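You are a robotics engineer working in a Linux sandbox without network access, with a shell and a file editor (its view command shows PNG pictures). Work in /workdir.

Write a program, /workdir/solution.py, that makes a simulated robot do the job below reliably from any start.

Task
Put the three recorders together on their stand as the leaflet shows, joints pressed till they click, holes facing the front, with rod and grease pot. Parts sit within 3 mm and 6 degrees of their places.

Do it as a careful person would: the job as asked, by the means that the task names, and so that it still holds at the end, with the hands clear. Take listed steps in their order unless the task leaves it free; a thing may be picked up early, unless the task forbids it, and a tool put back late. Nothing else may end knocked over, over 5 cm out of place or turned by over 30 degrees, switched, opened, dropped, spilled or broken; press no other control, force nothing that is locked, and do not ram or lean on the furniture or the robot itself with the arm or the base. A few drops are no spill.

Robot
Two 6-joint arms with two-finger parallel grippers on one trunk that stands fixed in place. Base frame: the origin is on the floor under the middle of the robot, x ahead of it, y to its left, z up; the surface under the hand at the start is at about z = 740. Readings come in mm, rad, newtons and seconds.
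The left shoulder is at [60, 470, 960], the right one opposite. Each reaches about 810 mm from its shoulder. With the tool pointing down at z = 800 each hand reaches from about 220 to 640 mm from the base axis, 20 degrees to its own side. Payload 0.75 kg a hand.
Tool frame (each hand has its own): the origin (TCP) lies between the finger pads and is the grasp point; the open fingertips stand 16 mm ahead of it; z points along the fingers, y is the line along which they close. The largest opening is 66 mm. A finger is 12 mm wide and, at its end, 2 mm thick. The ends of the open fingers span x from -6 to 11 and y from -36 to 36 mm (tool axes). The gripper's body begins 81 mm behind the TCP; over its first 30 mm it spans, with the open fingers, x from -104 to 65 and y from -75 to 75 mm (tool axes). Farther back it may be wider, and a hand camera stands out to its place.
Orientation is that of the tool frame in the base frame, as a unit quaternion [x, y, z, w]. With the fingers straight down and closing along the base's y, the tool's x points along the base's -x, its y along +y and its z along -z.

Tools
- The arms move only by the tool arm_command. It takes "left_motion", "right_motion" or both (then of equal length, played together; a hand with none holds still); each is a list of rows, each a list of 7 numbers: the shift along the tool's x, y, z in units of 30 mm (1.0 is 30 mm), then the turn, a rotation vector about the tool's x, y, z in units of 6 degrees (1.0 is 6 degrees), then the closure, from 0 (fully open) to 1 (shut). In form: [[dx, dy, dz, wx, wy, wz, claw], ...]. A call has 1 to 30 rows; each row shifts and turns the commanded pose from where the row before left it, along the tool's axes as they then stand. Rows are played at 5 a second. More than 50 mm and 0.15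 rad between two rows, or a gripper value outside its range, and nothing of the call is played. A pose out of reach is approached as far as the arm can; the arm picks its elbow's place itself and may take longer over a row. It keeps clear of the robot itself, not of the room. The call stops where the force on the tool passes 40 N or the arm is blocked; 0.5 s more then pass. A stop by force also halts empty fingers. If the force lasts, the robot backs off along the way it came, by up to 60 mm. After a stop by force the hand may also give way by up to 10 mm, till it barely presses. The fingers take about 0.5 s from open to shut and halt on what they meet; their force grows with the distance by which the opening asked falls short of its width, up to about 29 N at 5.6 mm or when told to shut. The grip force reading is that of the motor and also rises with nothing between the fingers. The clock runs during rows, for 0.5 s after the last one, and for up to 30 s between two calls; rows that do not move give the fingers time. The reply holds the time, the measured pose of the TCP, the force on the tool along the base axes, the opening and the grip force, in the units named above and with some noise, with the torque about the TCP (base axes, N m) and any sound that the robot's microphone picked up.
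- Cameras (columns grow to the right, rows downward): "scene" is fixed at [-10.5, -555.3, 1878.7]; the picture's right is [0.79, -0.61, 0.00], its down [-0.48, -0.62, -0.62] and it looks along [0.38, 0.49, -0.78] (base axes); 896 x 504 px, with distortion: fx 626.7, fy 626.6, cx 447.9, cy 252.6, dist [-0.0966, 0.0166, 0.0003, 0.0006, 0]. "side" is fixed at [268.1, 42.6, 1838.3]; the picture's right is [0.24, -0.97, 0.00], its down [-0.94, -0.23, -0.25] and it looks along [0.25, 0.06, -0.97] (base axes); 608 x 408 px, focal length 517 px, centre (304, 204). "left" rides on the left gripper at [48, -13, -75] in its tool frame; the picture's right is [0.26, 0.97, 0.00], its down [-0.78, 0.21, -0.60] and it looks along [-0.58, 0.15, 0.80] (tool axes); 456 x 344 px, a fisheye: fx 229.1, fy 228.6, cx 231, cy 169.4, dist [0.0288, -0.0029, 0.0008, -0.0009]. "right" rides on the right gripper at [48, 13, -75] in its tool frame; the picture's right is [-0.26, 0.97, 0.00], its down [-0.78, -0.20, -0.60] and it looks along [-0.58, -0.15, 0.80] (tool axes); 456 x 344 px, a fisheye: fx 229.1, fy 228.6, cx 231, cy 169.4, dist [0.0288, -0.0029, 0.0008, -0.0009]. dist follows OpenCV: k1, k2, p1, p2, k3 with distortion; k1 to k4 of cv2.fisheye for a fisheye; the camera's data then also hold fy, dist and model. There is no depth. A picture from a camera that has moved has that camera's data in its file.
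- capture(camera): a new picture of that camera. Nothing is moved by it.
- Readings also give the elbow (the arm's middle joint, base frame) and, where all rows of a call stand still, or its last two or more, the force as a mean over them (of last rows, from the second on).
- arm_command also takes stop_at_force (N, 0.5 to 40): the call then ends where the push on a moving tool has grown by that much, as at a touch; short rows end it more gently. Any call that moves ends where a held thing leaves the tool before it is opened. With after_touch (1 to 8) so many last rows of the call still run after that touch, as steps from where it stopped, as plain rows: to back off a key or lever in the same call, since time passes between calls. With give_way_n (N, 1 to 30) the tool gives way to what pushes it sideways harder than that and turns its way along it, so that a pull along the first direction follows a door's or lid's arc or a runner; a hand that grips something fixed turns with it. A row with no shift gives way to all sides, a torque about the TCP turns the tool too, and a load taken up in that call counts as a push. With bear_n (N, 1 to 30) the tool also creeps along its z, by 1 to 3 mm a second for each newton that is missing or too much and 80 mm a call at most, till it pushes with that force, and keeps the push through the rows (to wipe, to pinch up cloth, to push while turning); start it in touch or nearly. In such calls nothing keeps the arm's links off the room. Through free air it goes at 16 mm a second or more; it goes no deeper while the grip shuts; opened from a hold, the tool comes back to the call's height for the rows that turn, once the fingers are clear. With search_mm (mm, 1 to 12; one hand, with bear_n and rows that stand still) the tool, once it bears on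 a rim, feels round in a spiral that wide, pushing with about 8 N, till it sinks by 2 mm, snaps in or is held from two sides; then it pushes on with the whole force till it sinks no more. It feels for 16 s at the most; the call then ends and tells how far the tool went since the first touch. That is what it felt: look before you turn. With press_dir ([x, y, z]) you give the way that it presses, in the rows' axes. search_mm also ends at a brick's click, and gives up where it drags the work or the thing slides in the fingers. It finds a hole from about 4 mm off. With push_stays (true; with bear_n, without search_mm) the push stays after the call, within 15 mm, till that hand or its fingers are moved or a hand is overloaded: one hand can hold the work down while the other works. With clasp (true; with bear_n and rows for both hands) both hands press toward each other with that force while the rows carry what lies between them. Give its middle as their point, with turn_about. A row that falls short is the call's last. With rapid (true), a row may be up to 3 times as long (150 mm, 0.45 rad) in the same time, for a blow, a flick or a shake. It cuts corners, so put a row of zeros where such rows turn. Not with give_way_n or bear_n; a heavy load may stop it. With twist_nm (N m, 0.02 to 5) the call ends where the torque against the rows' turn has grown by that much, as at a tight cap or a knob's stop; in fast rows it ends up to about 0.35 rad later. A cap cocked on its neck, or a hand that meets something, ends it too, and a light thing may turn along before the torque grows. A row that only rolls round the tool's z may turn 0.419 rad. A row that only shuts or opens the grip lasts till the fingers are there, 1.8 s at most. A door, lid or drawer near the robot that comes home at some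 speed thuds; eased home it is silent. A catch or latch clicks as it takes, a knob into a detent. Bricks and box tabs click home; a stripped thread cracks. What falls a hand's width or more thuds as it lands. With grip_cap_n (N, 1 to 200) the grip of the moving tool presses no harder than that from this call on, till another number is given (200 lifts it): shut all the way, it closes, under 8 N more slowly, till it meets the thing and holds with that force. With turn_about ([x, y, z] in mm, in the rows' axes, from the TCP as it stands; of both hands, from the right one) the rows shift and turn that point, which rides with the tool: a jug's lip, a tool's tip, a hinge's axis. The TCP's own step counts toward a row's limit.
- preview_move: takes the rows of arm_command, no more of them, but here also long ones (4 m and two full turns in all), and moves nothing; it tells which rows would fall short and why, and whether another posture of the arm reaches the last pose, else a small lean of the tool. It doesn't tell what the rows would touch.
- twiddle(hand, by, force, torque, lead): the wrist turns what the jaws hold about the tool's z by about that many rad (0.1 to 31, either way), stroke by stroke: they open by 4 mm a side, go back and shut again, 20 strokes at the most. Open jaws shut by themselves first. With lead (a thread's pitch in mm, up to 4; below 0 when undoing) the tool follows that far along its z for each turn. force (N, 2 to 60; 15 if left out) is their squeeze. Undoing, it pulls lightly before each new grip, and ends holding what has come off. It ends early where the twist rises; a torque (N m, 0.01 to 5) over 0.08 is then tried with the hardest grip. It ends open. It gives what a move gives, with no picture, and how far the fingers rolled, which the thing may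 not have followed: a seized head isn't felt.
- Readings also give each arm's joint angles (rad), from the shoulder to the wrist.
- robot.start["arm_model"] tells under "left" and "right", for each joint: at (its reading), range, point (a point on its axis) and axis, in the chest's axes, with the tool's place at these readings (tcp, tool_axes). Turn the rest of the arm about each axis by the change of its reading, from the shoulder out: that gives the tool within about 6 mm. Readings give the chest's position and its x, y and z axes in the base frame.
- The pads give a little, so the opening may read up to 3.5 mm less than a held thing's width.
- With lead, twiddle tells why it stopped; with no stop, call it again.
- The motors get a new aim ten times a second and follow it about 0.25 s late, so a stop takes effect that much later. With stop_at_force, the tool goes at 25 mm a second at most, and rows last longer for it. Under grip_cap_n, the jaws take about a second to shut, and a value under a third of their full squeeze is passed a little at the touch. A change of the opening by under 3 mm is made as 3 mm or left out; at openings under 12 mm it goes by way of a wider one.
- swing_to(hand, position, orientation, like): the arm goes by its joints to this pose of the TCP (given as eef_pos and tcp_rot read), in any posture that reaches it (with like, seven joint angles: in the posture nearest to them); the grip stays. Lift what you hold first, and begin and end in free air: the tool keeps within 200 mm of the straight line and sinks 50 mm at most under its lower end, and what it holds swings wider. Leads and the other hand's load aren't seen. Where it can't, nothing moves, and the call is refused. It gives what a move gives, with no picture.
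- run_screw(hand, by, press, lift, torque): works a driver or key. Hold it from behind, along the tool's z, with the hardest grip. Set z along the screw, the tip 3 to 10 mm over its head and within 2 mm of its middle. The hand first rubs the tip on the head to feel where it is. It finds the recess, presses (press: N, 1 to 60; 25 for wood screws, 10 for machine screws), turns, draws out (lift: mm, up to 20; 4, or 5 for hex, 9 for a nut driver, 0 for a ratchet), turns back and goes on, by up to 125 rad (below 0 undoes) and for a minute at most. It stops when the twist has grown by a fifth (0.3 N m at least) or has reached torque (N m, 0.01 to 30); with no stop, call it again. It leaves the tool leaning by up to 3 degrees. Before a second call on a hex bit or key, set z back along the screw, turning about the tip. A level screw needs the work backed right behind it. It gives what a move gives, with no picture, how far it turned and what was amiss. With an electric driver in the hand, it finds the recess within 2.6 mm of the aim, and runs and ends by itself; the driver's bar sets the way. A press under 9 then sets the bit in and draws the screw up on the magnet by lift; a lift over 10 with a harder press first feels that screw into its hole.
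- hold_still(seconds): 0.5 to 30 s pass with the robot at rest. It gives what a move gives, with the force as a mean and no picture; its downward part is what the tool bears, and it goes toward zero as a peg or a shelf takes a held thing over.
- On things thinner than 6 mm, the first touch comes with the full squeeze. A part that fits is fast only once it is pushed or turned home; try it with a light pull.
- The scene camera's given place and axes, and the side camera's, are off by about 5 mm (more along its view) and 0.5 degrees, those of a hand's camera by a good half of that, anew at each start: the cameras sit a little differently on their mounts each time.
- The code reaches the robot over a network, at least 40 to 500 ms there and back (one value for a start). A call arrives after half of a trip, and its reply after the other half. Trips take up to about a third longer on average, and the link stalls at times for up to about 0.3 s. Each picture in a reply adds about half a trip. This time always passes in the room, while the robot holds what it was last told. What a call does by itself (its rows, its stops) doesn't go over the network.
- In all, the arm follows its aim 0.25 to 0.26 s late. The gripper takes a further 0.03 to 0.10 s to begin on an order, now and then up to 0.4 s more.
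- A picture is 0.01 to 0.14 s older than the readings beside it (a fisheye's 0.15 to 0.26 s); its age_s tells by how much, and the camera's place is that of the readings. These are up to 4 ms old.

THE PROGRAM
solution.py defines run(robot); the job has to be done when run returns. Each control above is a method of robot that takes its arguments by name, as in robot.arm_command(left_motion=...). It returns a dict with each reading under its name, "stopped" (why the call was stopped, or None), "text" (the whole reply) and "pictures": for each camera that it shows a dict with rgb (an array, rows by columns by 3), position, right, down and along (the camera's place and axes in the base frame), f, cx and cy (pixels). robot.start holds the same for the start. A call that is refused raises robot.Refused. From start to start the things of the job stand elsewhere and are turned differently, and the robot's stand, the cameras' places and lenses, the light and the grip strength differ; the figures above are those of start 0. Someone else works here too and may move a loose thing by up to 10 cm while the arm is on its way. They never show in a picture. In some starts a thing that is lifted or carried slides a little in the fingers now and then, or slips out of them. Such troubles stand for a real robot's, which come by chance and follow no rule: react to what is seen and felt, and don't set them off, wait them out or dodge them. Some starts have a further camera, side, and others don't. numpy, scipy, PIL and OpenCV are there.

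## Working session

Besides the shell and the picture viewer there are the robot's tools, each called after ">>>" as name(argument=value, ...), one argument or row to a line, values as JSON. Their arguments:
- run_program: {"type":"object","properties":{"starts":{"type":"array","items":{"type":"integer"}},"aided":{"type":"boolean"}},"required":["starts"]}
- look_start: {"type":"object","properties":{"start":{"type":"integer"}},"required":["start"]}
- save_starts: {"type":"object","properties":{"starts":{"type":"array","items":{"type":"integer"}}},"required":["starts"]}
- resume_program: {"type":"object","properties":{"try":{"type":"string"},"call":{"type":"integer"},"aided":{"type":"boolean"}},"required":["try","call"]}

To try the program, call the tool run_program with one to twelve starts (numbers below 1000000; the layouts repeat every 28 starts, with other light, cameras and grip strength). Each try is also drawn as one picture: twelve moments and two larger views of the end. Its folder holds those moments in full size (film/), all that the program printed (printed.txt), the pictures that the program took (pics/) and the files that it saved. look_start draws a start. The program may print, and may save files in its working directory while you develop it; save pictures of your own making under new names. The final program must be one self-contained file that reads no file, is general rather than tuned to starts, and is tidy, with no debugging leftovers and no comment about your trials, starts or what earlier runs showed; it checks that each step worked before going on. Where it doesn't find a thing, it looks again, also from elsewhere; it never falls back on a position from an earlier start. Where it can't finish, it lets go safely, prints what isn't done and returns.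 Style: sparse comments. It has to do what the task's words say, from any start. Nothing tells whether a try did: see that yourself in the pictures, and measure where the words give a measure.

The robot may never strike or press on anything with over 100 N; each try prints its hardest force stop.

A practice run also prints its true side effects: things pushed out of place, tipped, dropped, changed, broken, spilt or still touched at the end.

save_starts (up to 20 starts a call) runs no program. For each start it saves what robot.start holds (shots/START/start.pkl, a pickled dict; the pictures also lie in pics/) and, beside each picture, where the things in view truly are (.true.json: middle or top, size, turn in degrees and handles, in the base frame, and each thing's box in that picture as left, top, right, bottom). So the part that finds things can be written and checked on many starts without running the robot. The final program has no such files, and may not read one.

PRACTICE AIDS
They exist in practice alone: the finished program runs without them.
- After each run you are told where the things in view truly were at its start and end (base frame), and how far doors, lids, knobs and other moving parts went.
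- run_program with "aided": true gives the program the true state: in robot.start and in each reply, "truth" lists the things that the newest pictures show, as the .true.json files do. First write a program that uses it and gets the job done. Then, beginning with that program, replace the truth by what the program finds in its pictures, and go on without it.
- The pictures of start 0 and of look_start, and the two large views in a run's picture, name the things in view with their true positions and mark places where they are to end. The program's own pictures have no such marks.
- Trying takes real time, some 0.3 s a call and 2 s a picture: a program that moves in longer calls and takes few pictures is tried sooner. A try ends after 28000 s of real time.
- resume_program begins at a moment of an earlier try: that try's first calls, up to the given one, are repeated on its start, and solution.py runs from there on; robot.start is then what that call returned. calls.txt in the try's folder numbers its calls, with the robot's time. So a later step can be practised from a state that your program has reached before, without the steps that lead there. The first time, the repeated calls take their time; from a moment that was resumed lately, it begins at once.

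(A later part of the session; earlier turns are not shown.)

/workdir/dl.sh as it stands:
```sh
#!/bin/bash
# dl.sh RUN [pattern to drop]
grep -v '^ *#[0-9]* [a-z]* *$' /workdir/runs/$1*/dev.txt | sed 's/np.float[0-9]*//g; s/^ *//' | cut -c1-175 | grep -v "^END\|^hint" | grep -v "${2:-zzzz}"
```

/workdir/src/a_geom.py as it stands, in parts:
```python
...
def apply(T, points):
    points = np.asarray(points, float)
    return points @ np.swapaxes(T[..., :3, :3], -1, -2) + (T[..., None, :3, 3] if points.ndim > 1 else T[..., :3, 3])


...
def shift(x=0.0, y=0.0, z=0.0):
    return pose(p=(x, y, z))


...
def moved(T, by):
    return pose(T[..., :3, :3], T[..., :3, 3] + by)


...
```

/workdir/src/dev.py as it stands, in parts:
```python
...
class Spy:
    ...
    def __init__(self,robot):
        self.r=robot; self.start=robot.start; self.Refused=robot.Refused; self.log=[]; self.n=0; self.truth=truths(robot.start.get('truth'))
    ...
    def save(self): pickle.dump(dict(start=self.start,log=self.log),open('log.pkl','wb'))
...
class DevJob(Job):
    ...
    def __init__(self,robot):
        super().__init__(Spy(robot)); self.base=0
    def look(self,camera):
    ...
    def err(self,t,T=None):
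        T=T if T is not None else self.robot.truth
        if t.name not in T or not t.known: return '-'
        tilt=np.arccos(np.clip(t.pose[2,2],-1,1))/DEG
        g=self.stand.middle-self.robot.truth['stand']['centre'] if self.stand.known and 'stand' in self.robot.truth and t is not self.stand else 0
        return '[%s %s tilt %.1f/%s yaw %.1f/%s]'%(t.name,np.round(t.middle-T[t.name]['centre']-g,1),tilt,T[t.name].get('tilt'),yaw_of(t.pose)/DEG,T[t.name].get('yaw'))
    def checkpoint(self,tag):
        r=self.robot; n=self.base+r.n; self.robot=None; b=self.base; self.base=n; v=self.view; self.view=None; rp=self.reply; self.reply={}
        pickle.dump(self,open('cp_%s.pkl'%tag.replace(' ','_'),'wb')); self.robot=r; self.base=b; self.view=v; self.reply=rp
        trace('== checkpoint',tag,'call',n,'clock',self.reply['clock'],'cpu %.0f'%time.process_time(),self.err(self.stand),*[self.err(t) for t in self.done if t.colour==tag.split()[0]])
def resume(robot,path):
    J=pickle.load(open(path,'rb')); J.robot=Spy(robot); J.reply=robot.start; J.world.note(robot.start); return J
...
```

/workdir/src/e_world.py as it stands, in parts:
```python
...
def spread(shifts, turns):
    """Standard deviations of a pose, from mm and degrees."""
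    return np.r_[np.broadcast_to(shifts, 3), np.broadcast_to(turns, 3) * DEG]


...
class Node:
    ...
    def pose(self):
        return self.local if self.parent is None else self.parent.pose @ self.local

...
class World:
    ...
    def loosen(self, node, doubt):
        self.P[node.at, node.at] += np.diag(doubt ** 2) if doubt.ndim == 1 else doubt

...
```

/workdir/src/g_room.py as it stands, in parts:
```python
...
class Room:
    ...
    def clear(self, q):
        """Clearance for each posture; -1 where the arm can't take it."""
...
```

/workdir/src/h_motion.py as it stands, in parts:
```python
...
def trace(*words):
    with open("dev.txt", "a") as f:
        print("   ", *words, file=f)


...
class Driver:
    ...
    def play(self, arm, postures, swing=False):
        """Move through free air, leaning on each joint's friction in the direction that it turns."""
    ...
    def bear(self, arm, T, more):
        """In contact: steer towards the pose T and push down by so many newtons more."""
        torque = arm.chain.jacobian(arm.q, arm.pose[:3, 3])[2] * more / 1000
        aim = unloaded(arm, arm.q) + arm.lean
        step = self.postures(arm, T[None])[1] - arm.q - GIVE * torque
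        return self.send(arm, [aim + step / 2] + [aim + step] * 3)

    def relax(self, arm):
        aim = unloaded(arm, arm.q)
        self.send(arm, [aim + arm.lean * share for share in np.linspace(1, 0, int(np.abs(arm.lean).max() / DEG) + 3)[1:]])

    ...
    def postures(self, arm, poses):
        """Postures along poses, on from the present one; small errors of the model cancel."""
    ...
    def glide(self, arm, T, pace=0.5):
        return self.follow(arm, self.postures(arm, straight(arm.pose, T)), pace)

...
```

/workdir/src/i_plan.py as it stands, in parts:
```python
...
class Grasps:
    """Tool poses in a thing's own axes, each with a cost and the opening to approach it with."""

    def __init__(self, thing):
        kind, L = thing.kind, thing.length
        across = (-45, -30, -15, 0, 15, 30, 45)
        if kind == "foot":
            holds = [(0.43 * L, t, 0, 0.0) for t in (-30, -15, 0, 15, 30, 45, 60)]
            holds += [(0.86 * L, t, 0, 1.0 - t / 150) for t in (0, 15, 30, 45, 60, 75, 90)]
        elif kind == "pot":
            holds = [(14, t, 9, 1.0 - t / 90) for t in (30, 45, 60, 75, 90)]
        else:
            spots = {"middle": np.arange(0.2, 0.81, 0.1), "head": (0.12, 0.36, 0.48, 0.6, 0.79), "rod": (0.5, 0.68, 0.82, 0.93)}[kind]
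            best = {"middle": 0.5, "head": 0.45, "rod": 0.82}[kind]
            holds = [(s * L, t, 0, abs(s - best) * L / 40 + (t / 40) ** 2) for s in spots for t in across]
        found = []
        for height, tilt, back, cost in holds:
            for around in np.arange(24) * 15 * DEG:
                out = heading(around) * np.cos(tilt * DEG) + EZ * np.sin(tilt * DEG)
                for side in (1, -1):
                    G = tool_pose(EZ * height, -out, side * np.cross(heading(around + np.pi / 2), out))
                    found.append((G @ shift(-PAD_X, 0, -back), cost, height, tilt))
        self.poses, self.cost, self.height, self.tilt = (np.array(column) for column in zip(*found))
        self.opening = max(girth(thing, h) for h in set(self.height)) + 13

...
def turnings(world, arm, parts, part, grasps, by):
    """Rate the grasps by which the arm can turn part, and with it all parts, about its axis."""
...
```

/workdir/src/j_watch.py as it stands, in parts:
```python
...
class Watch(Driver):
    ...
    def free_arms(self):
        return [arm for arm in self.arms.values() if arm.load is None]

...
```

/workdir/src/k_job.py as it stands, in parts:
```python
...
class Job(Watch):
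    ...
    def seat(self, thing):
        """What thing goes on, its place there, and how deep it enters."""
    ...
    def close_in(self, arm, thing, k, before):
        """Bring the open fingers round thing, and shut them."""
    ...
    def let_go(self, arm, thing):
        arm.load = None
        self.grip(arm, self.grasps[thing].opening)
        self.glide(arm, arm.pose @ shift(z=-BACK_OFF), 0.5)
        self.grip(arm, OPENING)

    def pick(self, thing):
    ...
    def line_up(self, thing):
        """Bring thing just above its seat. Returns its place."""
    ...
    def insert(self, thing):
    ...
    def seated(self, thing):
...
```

View /workdir/v/a.png

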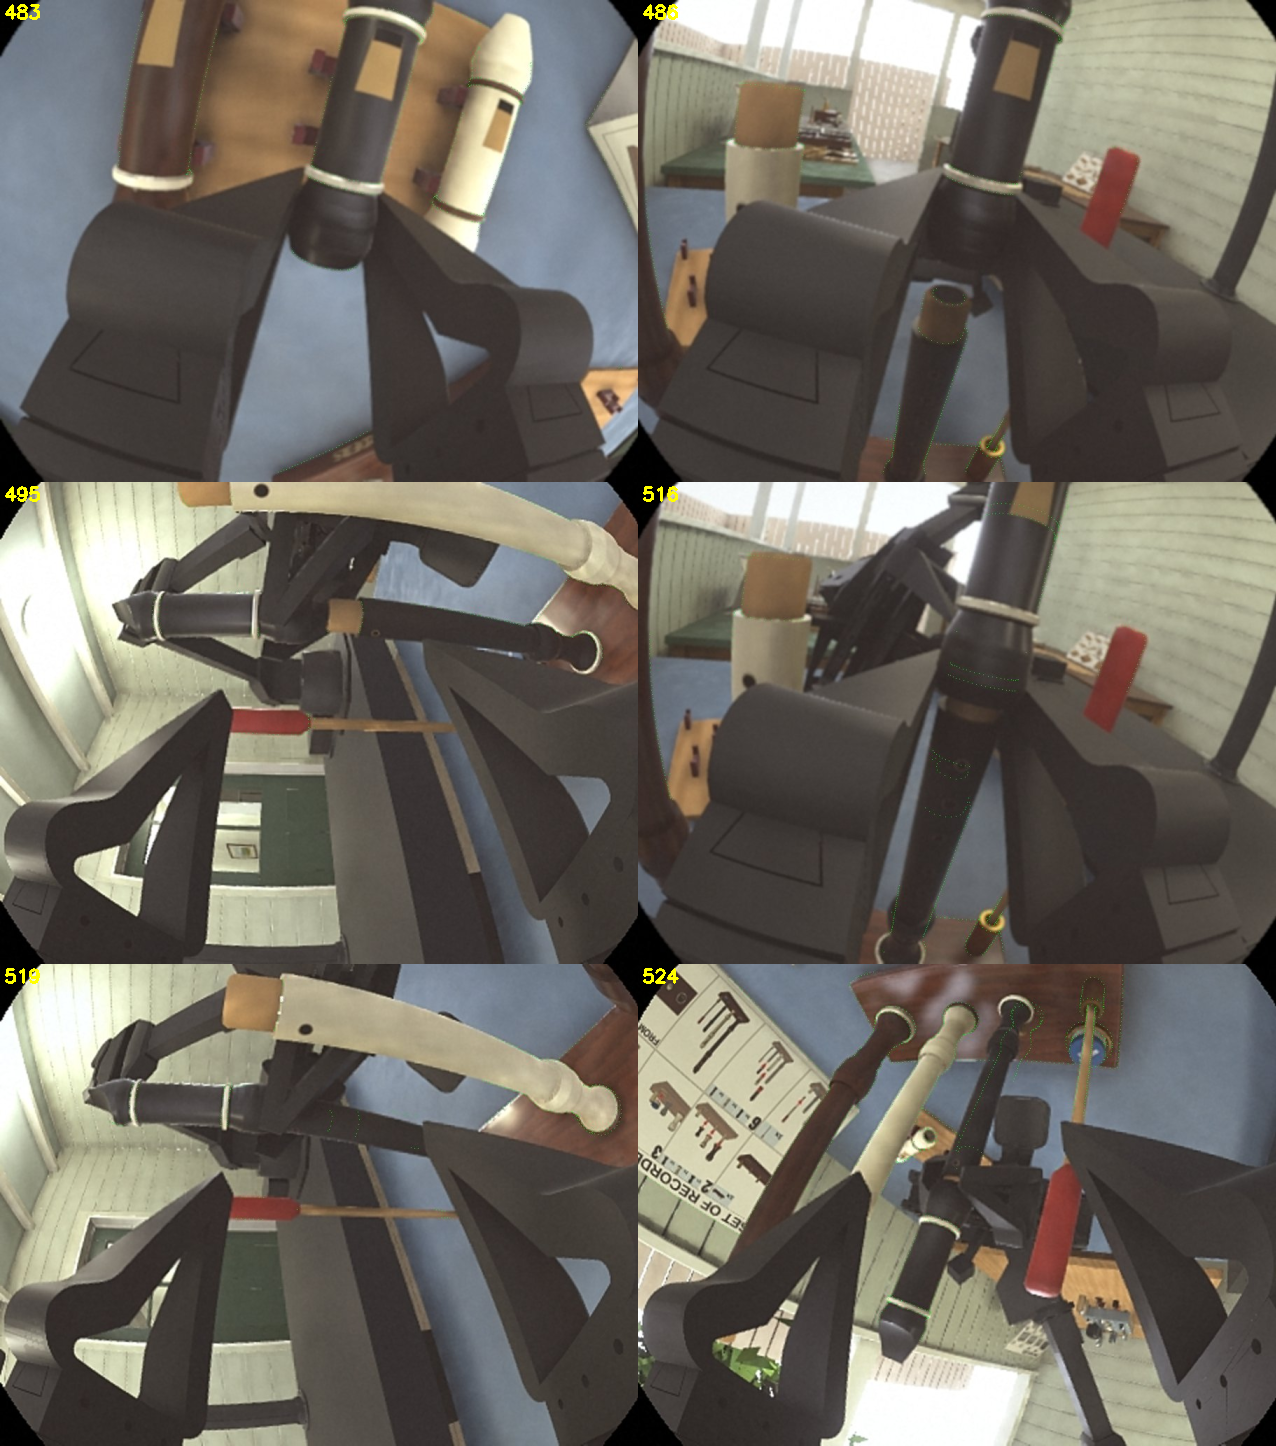

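```bash
cd /workdir; ./dl.sh 017_start1/ creep 2>/dev/null | head -0; grep -v '^ *#[0-9]* [a-z]* *$' runs/017_start1/dev.txt | sed 's/np.float[0-9]*//g; s/^ *//' | cut -c1-175 | grep -v "^END\|^hint" | awk '/checkpoint cream head/{f=1} f' | head -70
```

```text
== checkpoint cream head call 726 clock 1189.9 cpu 116 [stand [-1.3 -2.2 -0. ] tilt 0.1/0 yaw -28.7/-29.0] [cream foot [-0.2 -0.5 -0.4] tilt 0.3/0 yaw -29.6/-30.0] [cream midd
ways l 3.2 l 31.7 r inf r inf r inf
took brown head left h 21 tilt 30 off 1.0 gap 36.0 of 37.3
#739 left brown head:186/0.7 [brown head [-0.1  2.   0.3] tilt 93.5/94 yaw -119.6/-119.0]
#741 left brown head:197/0.6 [brown head [ 3.5  2.2 -0.5] tilt 3.9/1 yaw -29.0/-37.0]
face brown head 0.14 right [187.  41.  21.]
marks brown head px 869/1074 at 6 like 0.38 odds 0.89
#745 right brown head:110/0.8 [brown head [ 1.5  0.9 -0.5] tilt 2.1/1 yaw -28.8/-37.0]
face brown head 0.06 right [177.  57.   7.]
doubt [0.32 0.47] roll 3.7
#748 right brown head:28/0.8 [brown head [2.  0.5 0.1] tilt 0.6/2 yaw -28.8/-37.0]
doubt [0.28 0.44] roll 3.7
creep 0.6 -0.1 10.9 [-0.3, 0.5, -1.7]
creep -1.0 -0.5 7.3 [1.2, -4.5, -0.5]
creep 0.1 -0.6 4.6 [1.2, -3.9, -0.4]
creep 0.3 -0.0 0.8 [0.0, -0.4, 0.8]
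entered 16.0 of 20.8 [0.17 0.69] [0.0, -1.3, 0.2]
heard snap
pressed 7 ['snap'] 16.94 -1.3
face brown foot 1.23 left [120.  -5.   0.]
marks brown foot px 320/321 at -2 like 0.77 odds 1.00
#769 left cream middle:29/0.1
askew brown [-0.54  0.53 -8.77] True [(0.8), (0.7), (0.8)]
swivel brown middle by 4.1 cost 0.2
#774 left leaflet:63/0.2
took brown middle left h 114 tilt 15 off 0.4 gap 24.7 of 27.2
turned 3.9
face brown foot 1.16 right [124.   9.  11.]
marks brown foot px 303/308 at 0 like 0.83 odds 1.00
#789 right leaflet:31/0.2
face brown head 1.00 left [109. -17.   8.]
marks brown head px 3088/3247 at 2 like 0.87 odds 1.00
askew brown [ 3.08  4.29 -4.38] True [(0.8), (0.8), (0.7)]
== checkpoint brown head call 795 clock 1304.9 cpu 125 [stand [-1.6 -1.7 -0. ] tilt 0.1/0 yaw -29.1/-29.0] [brown foot [0.8 0.7 0.5] tilt 0.5/0 yaw -26.0/-27.0] [brown middle 
!! All three recorders, the rod and the pot are in place.
```

```bash
cd /workdir; cat src/j_watch.py
```

```text
from i_plan import *

# ---------------------------------------------------------------- looking

BOARDS = ("leaflet", "long rest", "short rest", "stand")
LYING = pose(spin(0, -np.pi / 2))
SPOTS = ((480, 500), (480, -300), (480, 100), (380, 330), (380, -130), (620, 480), (620, -280), (400, 650), (400, -470), (650, 100))


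class Watch(Driver):
    """Finds the things and keeps track of them."""

    def __init__(self, robot):
        super().__init__(robot)
        self.things, self.arms = self.world.things, self.world.arms
        self.stand = self.things["stand"]
        self.fixed = sorted(set(self.world.cameras) - set(HANDS))
        self.view = None

    def other(self, arm):
        return next(a for a in self.arms.values() if a is not arm)

    def free_arms(self):
        return [arm for arm in self.arms.values() if arm.load is None]

    def missing(self):
        return [t for t in sorted(self.things.values(), key=lambda t: -t.reach) if t.local is None]

    def park(self, arm):
        side = np.sign(arm.chain.base[1, 3])
        goal = arm.nominal.inverse(tool_pose((190, side * 250, 1090), -EZ, -heading(-side * 0.9)))[0]
        if np.abs(arm.q - goal).max() > 0.15:
            self.travel(arm, goal)

    def go(self, arm, goal):
        """Travel, after getting the other arm out of the way if need be."""
        other, path = self.other(arm), None
        if other.load is None:
            direct = np.linspace(arm.q, goal, 12)
            if (Room(self.world, arm).clear(direct) < np.minimum(30, Room(self.world, arm, alone=True).clear(direct)))[1:].any():
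                self.park(other)
            path = Room(self.world, arm).route(arm.q, goal, self.rng)
            if path is None:
                self.park(other)
        self.travel(arm, goal, path)

    def candidates(self, survey, area):
        """Likely poses of a thing on the table, each with its score and doubt."""
        thing, found = survey.thing, []
        yaws = np.arange(-120, -59, 10) if thing.name == "leaflet" else np.arange(0, 360, 15)
        ways = [(np.eye(4), yaws if thing.name in BOARDS else [0], spread((6, 6, 0.05), (0.02, 0.02, 3)))] if thing.stands else []
        if thing.fallen:
            ways.append((shift(0, -thing.length / 2, 0.9 * thing.radius) @ LYING, yaws, spread((6, 6, 2), (4, 0.1, 4))))
        for resting, yaws, doubt in ways:
            A = adjoint(inv(resting))
            for score, (x, y, yaw) in survey.search(resting, np.array(yaws) * DEG, area):
                found.append((score, flat(x, y, TABLE_Z, yaw) @ resting, A @ np.diag(doubt ** 2) @ A.T))
        found.sort(key=lambda f: -f[0])
        return [f for f in found[:3] if f[0] > max(0.15, found[0][0] - 0.15)]

    def locate(self, view, thing, area=None):
        """Search a picture for a thing on the table, and put it there if its edges bear that out."""
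        world, survey = self.world, Survey(self.world, view, thing)
        area = area or (((720, 960), (-150, 450)) if thing.name == "leaflet" else ((270, 800), (-540, 740)))
        found = self.candidates(survey, area)
        if found and thing.local is None:
            thing.last = found[0][1][:3, 3]
        if view.camera in self.fixed and thing.name not in BOARDS and not thing.known:
            trace("hint", view.camera, thing.name, [(round(f[0], 2), f[1][:2, 3]) for f in found])
            return False
        if thing is self.stand:
            found = [(score, T @ turn(2, a), doubt) for score, T, doubt in found[:2] for a in (0, np.pi)]
        before = thing.parent, thing.local, world.P.copy()
        rating, least = (survey.rating(thing.pose), np.prod(world.rehearse(view, thing))) if thing.known else (-1, 0)
        best = None
        for score, T, doubt in found:
            world.put(thing, None, T, doubt)
            count, share = world.rehearse(view, thing)
            trace("locate", view.camera, thing.name, "%.2f" % score, T[:2, 3], "%.0f" % (yaw_of(T) / DEG), count, "%.2f" % share, "was %.2f %.0f" % (rating, least))
            enough = 0.7 if thing.name == "leaflet" else 0.9
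            if score > rating + 0.15 and score + share > enough and share >= 0.35 and count >= 12 and count * share > least:
                best, least = (T, doubt), count * share
        thing.parent, thing.local, world.P = before
        if best is None:
            return False
        world.put(thing, None, *best)
        world.fit(view, {t for t in world.placed() if t.within(thing)})
        thing.doubted = False
        if thing.colour in SCALES:
            thing.belief = np.full(len(ROLLS), 1 / len(ROLLS))
        return True

    def face_round(self, view):
        """The stand's board looks the same from both ends: let its pegs decide."""
        borne = []
        for _ in range(2):
            self.stand.local = self.stand.local @ turn(2, np.pi)
            borne.append(self.world.rehearse(view, self.stand))
        if np.prod(borne[0]) > np.prod(borne[1]) + 6 and borne[0][1] > 0.5:
            trace("FLIP", borne)
            self.world.put(self.stand, None, self.stand.local @ turn(2, np.pi), spread((4, 4, 0.05), (0.02, 0.02, 2)))
            self.world.fit(view, {self.stand})

    def look(self, camera):
        """Take a picture and learn from it. Returns the things whose edges it bore out."""
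        self.view = view = self.capture(camera)
        report = self.world.fit(view)
        for thing, (count, share) in list(report.items()):
            if share >= 0.35 and count >= 25:
                thing.doubted = False
            elif count < 25 or not thing.known:
                continue
            elif thing.parent in self.arms.values():
                before = self.world.P.copy()
                self.unsettle(thing, 5)
                report.update(self.world.fit(view, {thing}, 0.55))
                if report[thing][1] < 0.55:
                    self.world.P = before
            elif thing is self.stand or thing.name != "leaflet" and not thing.within(self.stand):
                self.recheck(view, thing)
        seen = {thing for thing, (count, share) in report.items() if share >= 0.35 and count >= 12 and thing.known}
        for thing in seen:
            if camera in HANDS and thing.colour in SCALES:
                self.read_marks(view, thing)
        return seen

    def recheck(self, view, thing):
        """A loose thing's edges weren't found: see whether it has been moved."""
        rating = Survey(self.world, view, thing).rating(thing.pose)
        trace("recheck", thing.name, round(rating, 2))
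        x, y, _ = thing.middle
        if thing.parent is None and rating < 0.35:
            thing.doubted |= rating < 0.1
            self.locate(view, thing, ((x - 125, x + 125), (y - 125, y + 125)))
        elif rating < -0.3 and not thing.parent.doubted:
            thing.doubted = True

    def unsettle(self, thing, by):
        """Allow for a held thing having slid in the fingers."""
        A = adjoint(inv(thing.local))
        self.world.loosen(thing, A @ np.diag((by * spread((1.0, 0.2, 1.0), (0.4, 1.2, 0.4))) ** 2) @ A.T)
        self.world.loosen(thing, spread(0, (0, 0, 2 * by)))

    def read_marks(self, view, thing):
        """Learn from a joint's holes which way it faces. thing.belief holds the odds until they are first found."""
        camera = self.world.cameras[view.camera]
        likeness, pixels = match_marks(view, camera.pose, self.world.scene(view.camera), thing)
        evidence = np.clip(25 * (likeness - 0.5), -3, 12) * np.minimum(pixels / 100, 1)
        if thing.belief is None:
            width = np.sqrt(self.world.doubt(thing, camera, thing.pose)[5, 5]) + 1.5 * DEG
            odds = np.exp(evidence) * (np.exp(-0.5 * (ROLLS / width) ** 2) + 0.03 * np.exp(-np.abs(ROLLS) / (6 * DEG)))
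        else:
            odds = thing.belief = thing.belief * np.exp(evidence) / (thing.belief @ np.exp(evidence))
        around = (odds.argmax() + np.arange(-3, 4)) % len(ROLLS)
        k = around[likeness[around].argmax()]
        beside = [k - 1, k, (k + 1) % len(ROLLS)]
        a, b, c = likeness[beside]
        if thing.name == getattr(self, "focus", None):
            trace("marks", thing.name, "px %.0f/%.0f at %.0f like %.2f odds %.2f" % (pixels[k], pixels.max(), ROLLS[k] / DEG, b, odds[around].sum() / odds.sum()))
        if evidence[k] < 3 or odds[around].sum() < 0.95 * odds.sum() or pixels[beside].min() < 0.5 * pixels[k] or b < max(a, c):
            return
        roll = ROLLS[k] + (a - c) / (a - 2 * b + c - 1e-9) * DEG
        if thing.belief is not None:
            self.world.reframe(thing, roll)
            self.world.loosen(thing, spread(0, (0, 0, 10)))
            thing.belief, roll = None, 0.0
        self.world.learn_roll(thing, camera, roll, np.sqrt(0.5 + 225 / pixels[k]) * DEG)

    def face(self, thing):
        """Look closely at the side of an upright joint where its holes most likely are. False if no such view is to be had."""
        belief = np.abs(ROLLS) < DEG if thing.belief is None else thing.belief
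        heights = np.array([z for z, _, _ in marks(thing.colour, thing.kind)])
        radii = thing.solids[0].radius(heights)
        near = 125 if thing.kind == "head" else 125 * SCALES[thing.colour][0] + 25
        views = []
        for arm in self.free_arms():
            point = apply(thing.pose, EZ * self.rng.choice(heights[-3:]))
            cost, q, C = viewpoints(self.world, arm, point, (0.75 * near, 1.5 * near), (0, 48), 12, self.rng, 3000, above=(-15, 28))
            x, y, z = apply(inv(thing.pose), C[:, :3, 3] - point + thing.pose[:3, 3]).T
            side, distance = np.arctan2(x, -y), np.linalg.norm((x, y, z), axis=0)
            covered = belief / (1 + (wrap(ROLLS - side[:, None]) / (36 * DEG)) ** 4)
            sharp = np.minimum(near / distance, 1.15) ** 2 * np.hypot(x, y) / distance / (1 + 0.03 * cost + 0.03 * np.abs(q - arm.q).max(1))
            for k in np.argsort(-covered.sum(1) * sharp)[:25]:
                roll = side[k] + covered[k] @ wrap(ROLLS - side[k]) / covered[k].sum()
                points = np.concatenate([np.outer(radii, heading(roll + a - np.pi / 2)) + np.outer(heights + dz, EZ)
                                         for a in (-0.4, 0, 0.4) for dz in (-4, 4)])
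                shown = in_sight(self.world, arm, q[k], apply(thing.pose, points), 5).reshape(6, -1).all(0).mean()
                views.append((covered[k].sum() * sharp[k] * np.sqrt(shown), arm, q[k], distance[k], side[k] / DEG, np.arcsin(z[k] / distance[k]) / DEG))
        gain, arm, q, *info = max(views, key=lambda v: v[0], default=(0, None, None))
        trace("face", thing.name, "%.2f" % gain, arm and arm.name, np.round(info))
        if gain < (0.12 if thing.belief is None else 0.07):
            return False
        self.go(arm, q)
        self.focus = thing.name
        self.look(arm.name)
        self.focus = None
        return True

    def roll_doubt(self, thing):
        return np.inf if thing.belief is not None else np.sqrt(self.world.doubt(thing, self.stand, thing.pose)[5, 5])

    def gauge(self, thing, within):
        """Look until it is known which way a joint faces; failing that, take the likeliest way. Returns whether it is known."""
        for k in range(7):
            if not thing.known or self.roll_doubt(thing) < within or k >= 3 and thing.belief is None or not self.face(thing):
                break
        if thing.known and thing.belief is not None:
            k = np.argmax(1 / (1 + (wrap(ROLLS - ROLLS[:, None]) / (40 * DEG)) ** 2) @ thing.belief)
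            self.world.reframe(thing, ROLLS[k])
            thing.belief = np.roll(thing.belief, len(ROLLS) // 2 - k)
        return thing.known and thing.belief is None

    def scan(self, camera, things):
        self.look(camera)
        for thing in things:
            if thing.local is None:
                self.locate(self.view, thing)

    def overlook(self, point):
        """Bring a hand's camera high over a point of the table. Returns that hand."""
        for arm in sorted(self.arms.values(), key=lambda a: np.linalg.norm(a.chain.base[:3, 3] - point) + 1e3 * (a.load is not None)):
            cost, q, _ = viewpoints(self.world, arm, np.r_[point[:2], TABLE_Z], (250, 380), (45, 88), FAR - 1, self.rng, 600, above=(14, 22))
            if len(q):
                self.go(arm, q[np.argmin(cost + 0.4 * np.abs(q - arm.q).max(1) + self.rng.uniform(0, 1, len(q)))])
                return arm
        return None

    def find(self, things):
        """Look for things until all are found: where a picture last hinted at them, and all over the table."""
        for k, spot in enumerate(SPOTS * 2):
            lost = [t for t in things if t.local is None]
            if not lost:
                return
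            if k % len(SPOTS) == 0 and any(t.last is None or k for t in lost):
                for camera in self.fixed:
                    self.scan(camera, lost)
            for thing in lost:
                if thing.local is None and thing.last is not None:
                    hint, thing.last = thing.last, None
                    arm = self.overlook(hint)
                    if arm:
                        self.scan(arm.name, lost)
            arm = any(t.local is None for t in lost) and self.overlook(np.r_[spot, TABLE_Z])
            if arm:
                self.scan(arm.name, lost)
        lost = [t.name for t in things if t.local is None]
        if lost:
            raise Trouble("not found: " + ", ".join(lost))

    def review(self):
        """Make sure of every thing that is missing or that a picture has cast doubt on."""
        for thing in sorted(self.world.placed(), key=lambda t: -t.reach):
            for _ in range(2):
                arm = thing.doubted and thing.known and self.overlook(thing.middle)
                if arm:
                    self.look(arm.name)
            if thing.doubted and thing.known:
                trace("LOST", thing.name)
                thing.last, thing.fallen = thing.middle, thing.name not in BOARDS
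                thing.parent, thing.local, thing.doubted = None, None, False
        self.find(self.missing())

    def calibrate(self, arm, boards, distances, elevations):
        """Look at the boards from the postures that tell most about the arm's errors."""
        world, camera = self.world, self.world.cameras[arm.name]
        for thing in boards:
            cost, q, C = viewpoints(world, arm, thing.middle, distances, elevations, FAR - 1, self.rng, 400)
            gain = []
            for posture, eye in zip(q, C):
                J = np.zeros((6, world.n))
                J[:, arm.at.start:arm.at.start + 12] = np.c_[arm.chain.jacobian(posture, np.zeros(3)), adjoint(arm.chain.base)]
                J[:, camera.at] = adjoint(eye)
                A = adjoint(pose(p=-thing.middle)) @ (J - thing.jacobian(world.n)) / spread(0.5, 0.15)[:, None]
                gain.append(np.linalg.slogdet(np.eye(6) + A @ world.P @ A.T)[1])
            if gain:
                self.go(arm, q[np.argmax(gain - cost - 0.4 * np.abs(q - arm.q).max(1))])
                self.look(arm.name)
                if thing is self.stand:
                    self.face_round(self.view)

    def survey(self):
        for arm in self.arms.values():
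            self.park(arm)
        for camera in self.fixed:
            self.scan(camera, self.missing())
        self.find([self.things[name] for name in BOARDS])
        rests = {arm: self.things["short rest" if hand == "left" else "long rest"] for hand, arm in self.arms.items()}
        for arm, rest in rests.items():
            self.calibrate(arm, [rest, self.stand], (270, 330), (55, 88))
        self.review()
        for arm, rest in rests.items():
            self.calibrate(arm, [rest, self.stand, self.stand], (180, 260), (35, 88))
```

```bash
cd /workdir; cat src/e_world.py; cat src/f_find.py
```

```text
from d_parts import *

# ---------------------------------------------------------------- what the robot believes

def spread(shifts, turns):
    """Standard deviations of a pose, from mm and degrees."""
    return np.r_[np.broadcast_to(shifts, 3), np.broadcast_to(turns, 3) * DEG]


OFFSETS = np.array([1.0, 0.4, 0.4, 2.5, 2.0, 1.5]) * DEG
BASE = spread((5, 4, 2), (0.3, 0.3, 0.01))
PLAY = spread(0.35, 0.08)
MISFIT = np.diag(np.r_[spread(0.15, 0.1), 0.4] ** 2)


class Node:
    """A thing or a camera, posed in its parent (the room if there is none). Its error is six numbers of the state."""

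    size = 6

    def __init__(self, name, solids=()):
        self.name, self.solids = name, solids
        self.colour, self.kind = name.split()[0], name.split()[-1]
        self.parent, self.local, self.at = None, None, None
        if solids:
            corners = np.concatenate([s.corners for s in solids])
            self.centre = (corners.min(0) + corners.max(0)) / 2
            self.reach = np.linalg.norm(corners - self.centre, axis=1).max()
            self.length, self.radius = corners[:, 2].max(), corners[:, 0].max()
            self.stands = self.kind not in ("middle", "head", "rod")
            self.last, self.fallen, self.doubted = None, False, False
            self.belief, self.home = None, None

    @property
    def pose(self):
        return self.local if self.parent is None else self.parent.pose @ self.local

    @property
    def middle(self):
        return apply(self.pose, self.centre)

    @property
    def known(self):
        return self.local is not None and (self.parent is None or self.parent.known)

    def within(self, other):
        return self is other or self.parent is not None and self.parent.within(other)

    def relative(self, ancestor):
        return np.eye(4) if self is ancestor else self.parent.relative(ancestor) @ self.local

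    def jacobian(self, n):
        J = np.zeros((6, n)) if self.parent is None else self.parent.jacobian(n)
        J[:, self.at] = adjoint(self.pose)
        return J

    def nudge(self, x):
        self.local = self.local @ twist(x)


class Arm(Node):
    """An arm's readings, corrected by joint offsets, the place of its base and some play."""

    size = 18

    def __init__(self, start, hand):
        super().__init__(hand)
        self.chain, self.nominal = Chain(start, hand), Chain(start, hand)
        self.play, self.trim = np.zeros(6), np.eye(4)
        self.load, self.span, self.closure = None, 0.0, 0.0
        self.lean = np.zeros(6)
        self.note(start)

    def note(self, reply):
        self.q = np.array(reply[self.name + "_joint angles"])[JOINTS]
        self.gap = reply[self.name + "_finger_gap"]
        self.read = pose(Rotation.from_quat(reply[self.name + "_tcp_rot"]).as_matrix(), reply[self.name + "_eef_pos"])
        self.refresh()

    def refresh(self):
        self.local = self.chain.forward(self.q) @ inv(self.nominal.forward(self.q)) @ self.read @ self.trim @ twist(self.play)

    def jacobian(self, n):
        J = np.zeros((6, n))
        J[:, self.at] = np.c_[self.chain.jacobian(self.q, np.zeros(3)), adjoint(self.chain.base), adjoint(self.local)]
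        return J

    def nudge(self, x):
        self.chain.offset = self.chain.offset + x[:6]
        self.chain.base = self.chain.base @ twist(x[6:12])
        self.play = self.play + x[12:]
        self.refresh()

    def scene(self, q=None):
        upper, fore, _, tool = self.chain.links(self.q if q is None else q)
        tool = self.local if q is None else tool
        fingers = [(solids, tool @ shift(y=side * self.gap / 2)) for side, solids in FINGERS.items()]
        return fingers + [(PALM, tool), (FOREARM, fore), (UPPER_ARM, upper)]


class World:
    """A Kalman filter over the calibration of arms and cameras and the poses of all things."""

    def __init__(self, start):
        self.arms = {hand: Arm(start, hand) for hand in HANDS}
        self.cameras = {name: Node(name) for name in start["pictures"]}
        self.things = {name: Node(name, solids) for name, solids in shapes().items()}
        self.nodes = [*self.arms.values(), *self.cameras.values(), *self.things.values()]
        self.n = 0
        for node in self.nodes:
            node.at = slice(self.n, self.n + node.size)
            self.n += node.size
        self.P = np.zeros((self.n, self.n))
        self.mounts = {}
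        for arm in self.arms.values():
            self.P[arm.at, arm.at] = np.diag(np.r_[OFFSETS, BASE, PLAY] ** 2)
        for name, camera in self.cameras.items():
            C = picture_pose(start["pictures"][name])
            if name in HANDS:
                self.mounts[name] = inv(self.arms[name].read) @ C
                self.put(camera, self.arms[name], self.mounts[name], spread(3, 0.4))
            else:
                self.put(camera, None, C, spread((5, 5, 9), 0.5))
        for rest, (_, cradled) in RESTS.items():
            for name, (x, y, *_) in cradled.items():
                lying = pose(spin(0, -np.pi / 2), (x, y - self.things[name].length / 2, CRADLE_Z))
                self.put(self.things[name], self.things[rest], lying, spread((0.3, 0.3, 0.7), (0.2, 0.2, 1)))

    def put(self, node, parent, local, doubt):
        """Forget where node was. doubt is a covariance or standard deviations in its own axes."""
        node.parent, node.local = parent, local
        self.P[node.at] = self.P[:, node.at] = 0
        self.loosen(node, doubt)

    def loosen(self, node, doubt):
        self.P[node.at, node.at] += np.diag(doubt ** 2) if doubt.ndim == 1 else doubt

    def hand_on(self, node, parent):
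        """Give node another parent where it stands."""
        F = np.eye(self.n)
        F[node.at] = adjoint(inv(node.pose)) @ (node.jacobian(self.n) - (parent.jacobian(self.n) if parent else 0))
        self.P = F @ self.P @ F.T
        node.parent, node.local = parent, inv(parent.pose) @ node.pose if parent else node.pose

    def reframe(self, thing, roll):
        """Turn a round thing's own axes; the thing stays as it is."""
        A = adjoint(turn(2, -roll))
        thing.local = thing.local @ turn(2, roll)
        self.P[thing.at] = A @ self.P[thing.at]
        self.P[:, thing.at] = self.P[:, thing.at] @ A.T

    def learn_roll(self, thing, camera, roll, noise):
        h = (adjoint(inv(thing.pose)) @ (thing.jacobian(self.n) - camera.jacobian(self.n)))[5]
        if roll ** 2 > 6 * (h @ self.P @ h + noise ** 2):
            self.loosen(thing, np.r_[np.zeros(5), roll])
        gain = self.P @ h / (h @ self.P @ h + noise ** 2)
        self.P -= np.outer(gain, h @ self.P)
        self.nudge(gain * roll)

    def doubt(self, node, other, T):
        """Covariance of the motion of node against other, about and along the pose T."""
        A = adjoint(inv(T)) @ (node.jacobian(self.n) - other.jacobian(self.n))
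        return A @ self.P @ A.T

    def note(self, reply):
        for arm in self.arms.values():
            before = arm.read
            arm.note(reply)
            step = np.abs(gap_between(before, arm.read) * (1, 1, 1, 150, 150, 150)).max()
            kept = np.exp(-step / 150)
            play = slice(arm.at.stop - 6, arm.at.stop)
            self.P[play] *= kept
            self.P[:, play] *= kept
            self.P[play, play] += np.diag((1 - kept ** 2) * PLAY ** 2)
            arm.play = arm.play * kept
            arm.refresh()

    def view(self, camera, picture):
        view = View(camera, picture)
        if camera in HANDS:
            arm = self.arms[camera]
            # A picture's pose is finer than the arm's own reading.
            arm.trim = inv(arm.read) @ view.read @ inv(self.mounts[camera])
            arm.refresh()
        return view

    def nudge(self, x):
        for node in self.nodes:
            if node.local is not None:
                node.nudge(x[node.at])

    def placed(self):
        return [thing for thing in self.things.values() if thing.known]

    def scene(self, camera=None, without=None):
        scene = [(thing.solids, thing.pose) for thing in self.placed() if not thing.within(without)]
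        scene.append((PLATFORM, np.eye(4)))
        for hand, arm in self.arms.items():
            scene += arm.scene()[:2 if hand == camera else None]
        return scene

    def leverage(self, view, C, camera, edges, things):
        """For each thing: its edges, how they move with it (or swell), and how it moves with the state."""
        pull = np.einsum("ni,nij->nj", edges.normals, edges.motion(view, C))
        for k in np.unique(edges.owner):
            i = np.flatnonzero(edges.owner == k)
            middle = things[k].middle
            J = np.c_[pull[i], np.cross(edges.points[i] - middle, pull[i]), edges.outward[i]]
            A = adjoint(pose(p=-middle)) @ (things[k].jacobian(self.n) - camera.jacobian(self.n))
            yield things[k], i, J, A

    def align(self, view, wanted):
        """Pull the state onto the edges in a picture, coarse to fine."""
        things, camera = self.placed(), self.cameras[view.camera]
        total, information, support, width = np.zeros(self.n), np.zeros((self.n, self.n)), {}, None
        while width != 1.0:
            C = camera.pose
            edges = Edges(view, C, self.scene(view.camera), [k for k, t in enumerate(things) if t in wanted], 4.0)
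            groups = [g for g in self.leverage(view, C, camera, edges, things) if len(g[1]) >= 5]
            if not groups:
                break
            gates = [np.sqrt(((J[:, :6] @ (A @ self.P @ A.T)) * J[:, :6]).sum(1)) for _, _, J, A in groups]
            widest = np.clip(1.3 * max(np.percentile(gate, 80) for gate in gates), 1.7, 22)
            width = widest if width is None else max(0.68 * width, 1.0)
            gates = [np.clip(1.3 * gate, 1.7, widest) * width / widest for gate in gates]
            shifts, likeness = edges.peaks(view, int(2.5 * width) + 2)
            x = np.zeros(self.n)
            for _ in range(3):
                information, pull = np.zeros((self.n, self.n)), np.zeros(self.n)
                for (thing, i, J, A), gate in zip(groups, gates):
                    gate = np.maximum(gate, 1.0)
                    near = likeness[i] * np.exp(-0.5 * ((shifts[i] - (J[:, :6] @ (A @ x))[:, None]) / gate[:, None]) ** 2)
                    mass = near.sum(1)
                    weighted = J.T * (mass / (mass + 0.1) / gate ** 2)
                    H = weighted @ J
                    damp = np.linalg.inv(np.eye(7) + H @ MISFIT)
                    information += A.T @ (damp @ H)[:6, :6] @ A
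                    pull += A.T @ (damp @ weighted @ ((near * shifts[i]).sum(1) / (mass + 1e-9)))[:6]
                    support[thing] = (len(i), (mass > 0.25).mean())
                x = np.linalg.solve(np.eye(self.n) + self.P @ information, self.P @ pull - total)
            self.nudge(x)
            total += x
        return total, information, support

    def rehearse(self, view, thing):
        """A thing's edge points in a picture and the share of them that is borne out, without learning from it."""
        states = [(node, dict(vars(node))) for node in self.nodes + [arm.chain for arm in self.arms.values()]]
        support = self.align(view, {thing})[2]
        for node, state in states:
            vars(node).update(state)
        return support.get(thing, (0, 0))

    def fit(self, view, wanted=None, enough=0.35):
        """Learn from a picture. Returns for each thing in view how many edge points it has and what share was seen."""
        wanted, report = set(wanted or self.placed()), {}
        while True:
            total, information, support = self.align(view, wanted)
            report.update(support)
            absent = {thing for thing, (_, share) in support.items() if share < enough}
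            if not absent:
                P = np.linalg.solve(np.eye(self.n) + self.P @ information, self.P)
                self.P = (P + P.T) / 2
                return report
            self.nudge(-total)
            wanted -= absent
from e_world import *

# ---------------------------------------------------------------- finding things on the table

CONTRAST = (tones(PALETTE) - tones(PALETTE[PAINT["table"]])) * np.float32([0.85, 0.75, 0.75])
LEEWAY = np.float32([0.26, 0.11, 0.06]) + np.float32([0.1, 0.2, 0.25]) * np.abs(CONTRAST)
LEEWAY[PAINT["table"]] = 0.24, 0.055, 0.04


def resemblance(tone, paint):
    d = tone - CONTRAST[paint]
    d[..., 1] += 0.33 * np.minimum(d[..., 0], 0) * (paint == PAINT["table"])
    d /= LEEWAY[paint]
    return 1 / (1 + (np.einsum("...i,...i->...", d, d) / 4) ** 2)


class Survey:
    """A picture set against what the world explains without one thing, in order to find that thing."""

    def __init__(self, world, view, thing):
        self.view, self.C = view, world.cameras[view.camera].pose
        self.thing, self.eye = thing, self.C[:3, 3]
        self.parts = [(t.solids, t.relative(thing)) for t in world.things.values() if t.within(thing)]
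        w, h = view.lens.size
        pixels = np.stack(np.meshgrid(np.arange(1, w, 3), np.arange(1, h, 3)), -1)
        cast_in = cast(world.scene(view.camera, thing), self.eye, view.rays(self.C, pixels.reshape(-1, 2)))
        depth, paint = (np.where(view.inside(pixels), a.reshape(pixels.shape[:2]), 0) for a in cast_in[:2])

        def full(image, grow=1):
            image = cv2.dilate(image.astype(np.float32), np.ones((grow, grow)))
            return cv2.resize(image, None, fx=3, fy=3, interpolation=cv2.INTER_NEAREST)[:h - 1, :w - 1]

        self.depth = -full(-depth, 1)
        self.depth = np.where(full(paint == PAINT["robot"], 3) > 0, -full(-depth, 3), self.depth)
        tone = tones(cv2.GaussianBlur(view.rgb, (0, 0), 0.7))[:self.depth.shape[0], :self.depth.shape[1]]
        table = tone[full(paint == PAINT["table"]) > 0]
        if len(table) > 2000:
            tone -= np.median(table[table[:, 1] < np.percentile(table[:, 1], 70)], 0)
        else:
            tone -= tones(PALETTE[PAINT["table"]])
        self.tone = tone
        self.explained = resemblance(tone, PAINT["table"])
        for p in set(np.unique(paint)) - {PAINT["table"], PAINT["other"]}:
            near = full(paint == p, 3) > 0
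            self.explained[near] = np.maximum(self.explained[near], resemblance(tone[near], p))
        self.modelled = full((paint != PAINT["other"]) & (paint < PAINT["beak"]))

    def template(self, T, n):
        """Points on the thing at T as the camera would see it, their paints, and points just around it."""
        centre = apply(T, self.thing.centre)
        frame = tool_pose(centre, centre - self.eye, (0.1, 0.2, 1))
        step = np.clip(self.thing.radius / 5, 2, 20)
        side = np.arange(-1.15 * self.thing.reach - 12, 1.15 * self.thing.reach + 12, step)
        grid = apply(frame, np.stack(np.meshgrid(side, side, [0]), -1).reshape(-1, 3))
        rays = unit(grid - self.eye)
        depth, paint, owner = cast([(solids, T @ L) for solids, L in self.parts], self.eye, rays)
        hit = (owner >= 0).reshape(len(side), -1).astype(np.uint8)
        wide = int(max(1, round(2.5 * np.linalg.norm(centre - self.eye) / self.view.lens.f[0] / step)))
        ring = cv2.dilate(hit, np.ones((2 * wide + 1,) * 2)) - cv2.dilate(hit, np.ones((2 * wide - 1,) * 2))
        points = self.eye + rays * np.minimum(depth, np.where(owner < 0, np.linalg.norm(grid - self.eye, axis=1), np.inf))[:, None]
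        inner, outer = (np.random.default_rng(0).permutation(np.flatnonzero(mask))[:k] for mask, k in ((hit, n), (ring, n // 2)))
        return apply(inv(T), points[np.r_[inner, outer]]), paint[inner]

    def score(self, template, poses):
        """How well the picture shows the template at each pose, 1 at best."""
        points, paint = template
        n = len(paint)
        local = apply(inv(self.C) @ poses, points).astype(np.float32)
        x, y = np.moveaxis(np.clip(self.view.lens.project(local) + 0.5, 0, np.array(self.depth.shape[::-1]) - 1).astype(int), -1, 0)
        seen = (self.depth[y, x] > np.linalg.norm(local, axis=-1) - 25) & (local[..., 2] > 0)
        explained, weight = self.explained[y, x], seen * (0.3 + 0.7 * self.modelled[y, x])
        like = resemblance(self.tone[y[:, :n], x[:, :n]], paint)
        inner = (1 - explained[:, :n]) * (0.35 + 0.65 * like) - explained[:, :n] * (1 - like)
        outer = np.where(weight[:, n:] > 0.5, 1 - explained[:, n:], 0.4)
        return (inner * weight[:, :n]).sum(1) / max(n, 1) - 0.5 * outer.sum(1) / max(len(points) - n, 1)

    def rating(self, T):
        return self.score(self.template(T, 400), T[None])[0]

    def refine(self, place, resting, step, turned):
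        for k in range(5):
            template = self.template(flat(*place[:2], TABLE_Z, place[2]) @ resting, 400)
            steps = np.arange(-2, 3) * 0.55 ** (k + 1)
            tries = place + np.stack(np.meshgrid(steps * step, steps * step, steps * turned if turned else [0]), -1).reshape(-1, 3)
            scores = self.score(template, flat(tries[:, 0], tries[:, 1], TABLE_Z, tries[:, 2]) @ resting)
            place = tries[scores.argmax()]
        return scores.max(), place

    def search(self, resting, yaws, area):
        """The likeliest places (score, (x, y, yaw)) in area for the thing when it rests on the table like this."""
        step = np.clip(self.thing.radius / 2.5, 4, 22)
        found = []
        for xs in np.array_split(np.arange(*area[0], step), np.ptp(area[0]) // 300 + 1):
            for ys in np.array_split(np.arange(*area[1], step), np.ptp(area[1]) // 300 + 1):
                x, y = (a.ravel() for a in np.meshgrid(xs, ys))
                shown = self.view.inside(self.view.project(self.C, np.c_[x, y, 0 * x + TABLE_Z]))
                x, y = x[shown], y[shown]
                for yaw in yaws if len(x) else ():
                    template = self.template(flat(x.mean(), y.mean(), TABLE_Z, yaw) @ resting, 70)
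                    scores = self.score(template, flat(x, y, TABLE_Z, yaw) @ resting)
                    found += [(scores[k], np.array([x[k], y[k], yaw])) for k in np.argsort(-scores)[:3]]
        distinct = []
        for score, place in sorted(found, key=lambda f: -f[0]):
            if len(distinct) < 4 and score > 0.05 and all(
                    np.hypot(*(place - p)[:2]) > 2.5 * step or abs(wrap(place[2] - p[2])) > 1 for p in distinct):
                distinct.append(place)
        turned = abs(yaws[1] - yaws[0]) if len(yaws) > 1 else 0
        return sorted((self.refine(place, resting, step, turned) for place in distinct), key=lambda f: -f[0])


# ---------------------------------------------------------------- which way a joint faces

ROLLS = np.arange(-90, 90) * 2 * DEG


def mark_templates(colour, half, angle, u, v, blur):
    """A hole or window as it may look, in tones over the surface offsets u (round) and v (along)."""
    body = PALETTE[PAINT[colour]]
    if angle is None:
        rho = np.hypot(u, v)[..., None] / half
        looks = [((0.8, 1.3), 1), ((0.8, 1.0), 0)] if colour != "cream" else [((0.3, 1.0), 0)]
        canvases = [body * np.where(rho < 1, a, np.where(rho < 1.33, b * np.array([1.06, 1, 0.94]) ** warm, 1)) for (a, b), warm in looks]
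    else:
        window = (np.abs(v) < half) & (np.abs(u) < angle * (1 - 0.09 * v / half))
        slot = (v >= half) & (v < 1.5 * half) & (np.abs(u) < 0.78 * angle)
        canvases = [np.where(window[..., None], PALETTE[PAINT["cork"]], np.where(slot[..., None], PALETTE[PAINT["dark"]], body))]
    return [tones(cv2.GaussianBlur(c.astype(np.float32), (0, 0), blur[0], sigmaY=blur[1])) for c in canvases]


def relief(patches):
    """Patches (..., rows, columns, tones) without the streaks and bands of plain shading."""
    patches = patches - patches.mean(-2, keepdims=True)
    patches = patches - patches.mean(-3, keepdims=True)
    saddle = np.outer(*(np.linspace(-1, 1, n) for n in patches.shape[-3:-1]))[..., None]
    return (patches - saddle * (patches * saddle).sum((-3, -2), keepdims=True) / (saddle ** 2).sum()) * (1, 0.35, 0.2)


def match_marks(view, C, scene, thing):
    """For each of ROLLS: how well the picture matches the marks turned by that much, and on how many pixels."""
    T, eye = thing.pose, C[:3, 3]
    x, y, eye_z = apply(inv(T), eye)
    ahead = int(round(np.arctan2(x, -y) / (2 * DEG))) + np.arange(-36, 37)
    likeness, pixels = np.zeros((2, len(ROLLS)))
    for z, half, angle in marks(thing.colour, thing.kind):
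        r, distance = thing.solids[0].radius(z), np.linalg.norm((x, y, eye_z - z))
        pixel, squash = distance / view.lens.f[0], np.hypot(x, y) / distance
        if half < (2.0 if thing.colour == "black" else 1.1) * pixel or squash < 0.4:
            continue
        v = np.linspace(-1, 1, 21) * (1.6 * half + pixel if angle is None else 1.6 * half)
        wide = int(np.ceil((v[-1] / r if angle is None else angle + 10 * DEG) / (2 * DEG)))
        u = np.arange(-wide, wide + 1) * 2 * DEG
        blur = 1.15 * pixel / r / (2 * DEG), 1.15 * pixel / squash / (v[1] - v[0])
        templates = relief(np.array(mark_templates(thing.colour, half, angle, *np.meshgrid(u * (r if angle is None else 1), v), blur)))
        best, area = np.zeros((2, len(ahead) - 2 * wide))
        for lift in (0, -0.6, 0.6):
            heights = (z + lift + v)[:, None, None]
            points = apply(T, heading(ahead * 2 * DEG - np.pi / 2) * thing.solids[0].radius(heights) + heights * EZ)
            at = view.project(C, points)
            if not lift:
                sight = (points - eye)[::2].reshape(-1, 3)
                shown = (cast(scene, eye, unit(sight))[0] > np.linalg.norm(sight, axis=1) - 2).reshape(-1, len(ahead))
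                shown = np.convolve(~(shown & view.inside(at[::2], 2)).all(0), np.ones(len(u)), "valid") == 0
                area = shown * np.cos(np.linspace(-1, 1, len(shown)) * (len(shown) - 1) * DEG) * squash * np.ptp(u) * r * np.ptp(v) / pixel ** 2
            windows = relief(np.moveaxis(np.lib.stride_tricks.sliding_window_view(tones(sample(view.rgb, at)), len(u), 1), (1, 2), (0, 3)))
            ncc = np.einsum("nrck,trck->tn", windows, templates) / np.sqrt(
                np.outer((templates ** 2).sum((1, 2, 3)), (windows ** 2).sum((1, 2, 3)) + 1e-9))
            best = np.maximum(best, ncc.max(0)) if lift else ncc.max(0)
        columns = (ahead[wide:-wide] + 90) % 180
        likeness[columns] += best * area
        pixels[columns] += area
    return likeness / np.maximum(pixels, 1), pixels
```

```bash
cd /workdir; mkdir -p old/src2; cp src/*.py old/src2/; python3 - <<'E'
import re
p='src/i_plan.py'; s=open(p).read()
s=s.replace('''    def __init__(self, thing):
        kind, L = thing.kind, thing.length
        across = (-45, -30, -15, 0, 15, 30, 45)
        if kind == "foot":''','''    def __init__(self, thing, spots=None):
        kind, L = thing.kind, thing.length
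        across = (-45, -30, -15, 0, 15, 30, 45)
        if spots:
            holds = [(height, t, 0, cost + (t / 30) ** 2) for height, cost in spots for t in across]
        elif kind == "foot":''')
open(p,'w').write(s)
E
cat > solution.py <<'E'
import sys; sys.path.insert(0,'/workdir/src')
from dev import *
def push(J,thing,h,most=34):
    G=Grasps(thing,[(h,0)]); keep=J.grasps[thing]; J.grasps[thing]=G
    parts=[t for t in J.done if t.colour==thing.colour]
    ways=[(cost.min(),arm,cost.argmin(),q) for arm in J.free_arms() for cost,q in [turnings(J.world,arm,parts,thing,G,0)]]
    cost,arm,k,q=min(ways,key=lambda w:w[0]); trace('PUSH',thing.name,h,cost,arm.name)
    if not np.isfinite(cost): J.grasps[thing]=keep; return
    J.close_in(arm,thing,k,q[k]); T0=arm.pose; J.heard.clear()
    for i in range(16):
        dz=arm.pose[2,3]-T0[2,3]
        J.bear(arm,moved(T0,EZ*dz),3)
        f=J.reply[arm.name+'_mean force']
        trace('  push',np.round(arm.pose[:3,3]-T0[:3,3],1),f,arm.gap,J.reply[arm.name+'_grasp_force'],J.heard)
        if f[2]>most or dz<-16: break
    J.relax(arm); J.let_go(arm,thing); J.look(arm.name); J.grasps[thing]=keep
    trace([J.err(t) for t in parts],J.err(J.stand))
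def run(robot):
    J=resume(robot,'/workdir/runs/017_start13/cp_rod.pkl')
    try:
        t=J.things['black head']; J.pick(t)
        arm=t.parent; place=J.line_up(t); base,_,depth=J.seat(t)
        at=lambda z: place@shift(z=z)@inv(t.local)
        height=lambda: apply(inv(place),t.pose[:3,3])[2]
        for k in range(16):
            x,y,z=apply(inv(place),t.pose[:3,3]); lower=z-3
            if z<depth+4.5:
                if np.hypot(x,y)<0.5+0.04*k: break
                lower=z-0.7 if z>depth+1.8 else depth+7
            J.play(arm,J.postures(arm,at(lower)[None])[1:])
        J.glide(arm,at(depth-6),0.15); J.glide(arm,at(5),0.15)
        for k in range(3):
            J.bear(arm,at(height()),3); trace('h',height(),J.reply[arm.name+'_mean force'])
        J.relax(arm); h=height(); J.seated(t); t.local=t.local@shift(z=h); J.world.loosen(t,spread((0.3,0.3,1),1))
        J.let_go(arm,t); J.look(arm.name); trace(J.err(t)); 
        J.checkpoint('black head')
        L=t.length
        push(J,t,0.33*L); push(J,t,0.91*L); push(J,t,0.12*L+8)
        for c in ('cream','brown'):
            m=J.things[c+' middle']; push(J,m,m.length-TOP_TENON*SCALES[c][0]+8)
    except Exception: traceback.print_exc(file=sys.stdout); trace(traceback.format_exc())
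    finally: J.robot.save()
E
```

```text
(no output)
```

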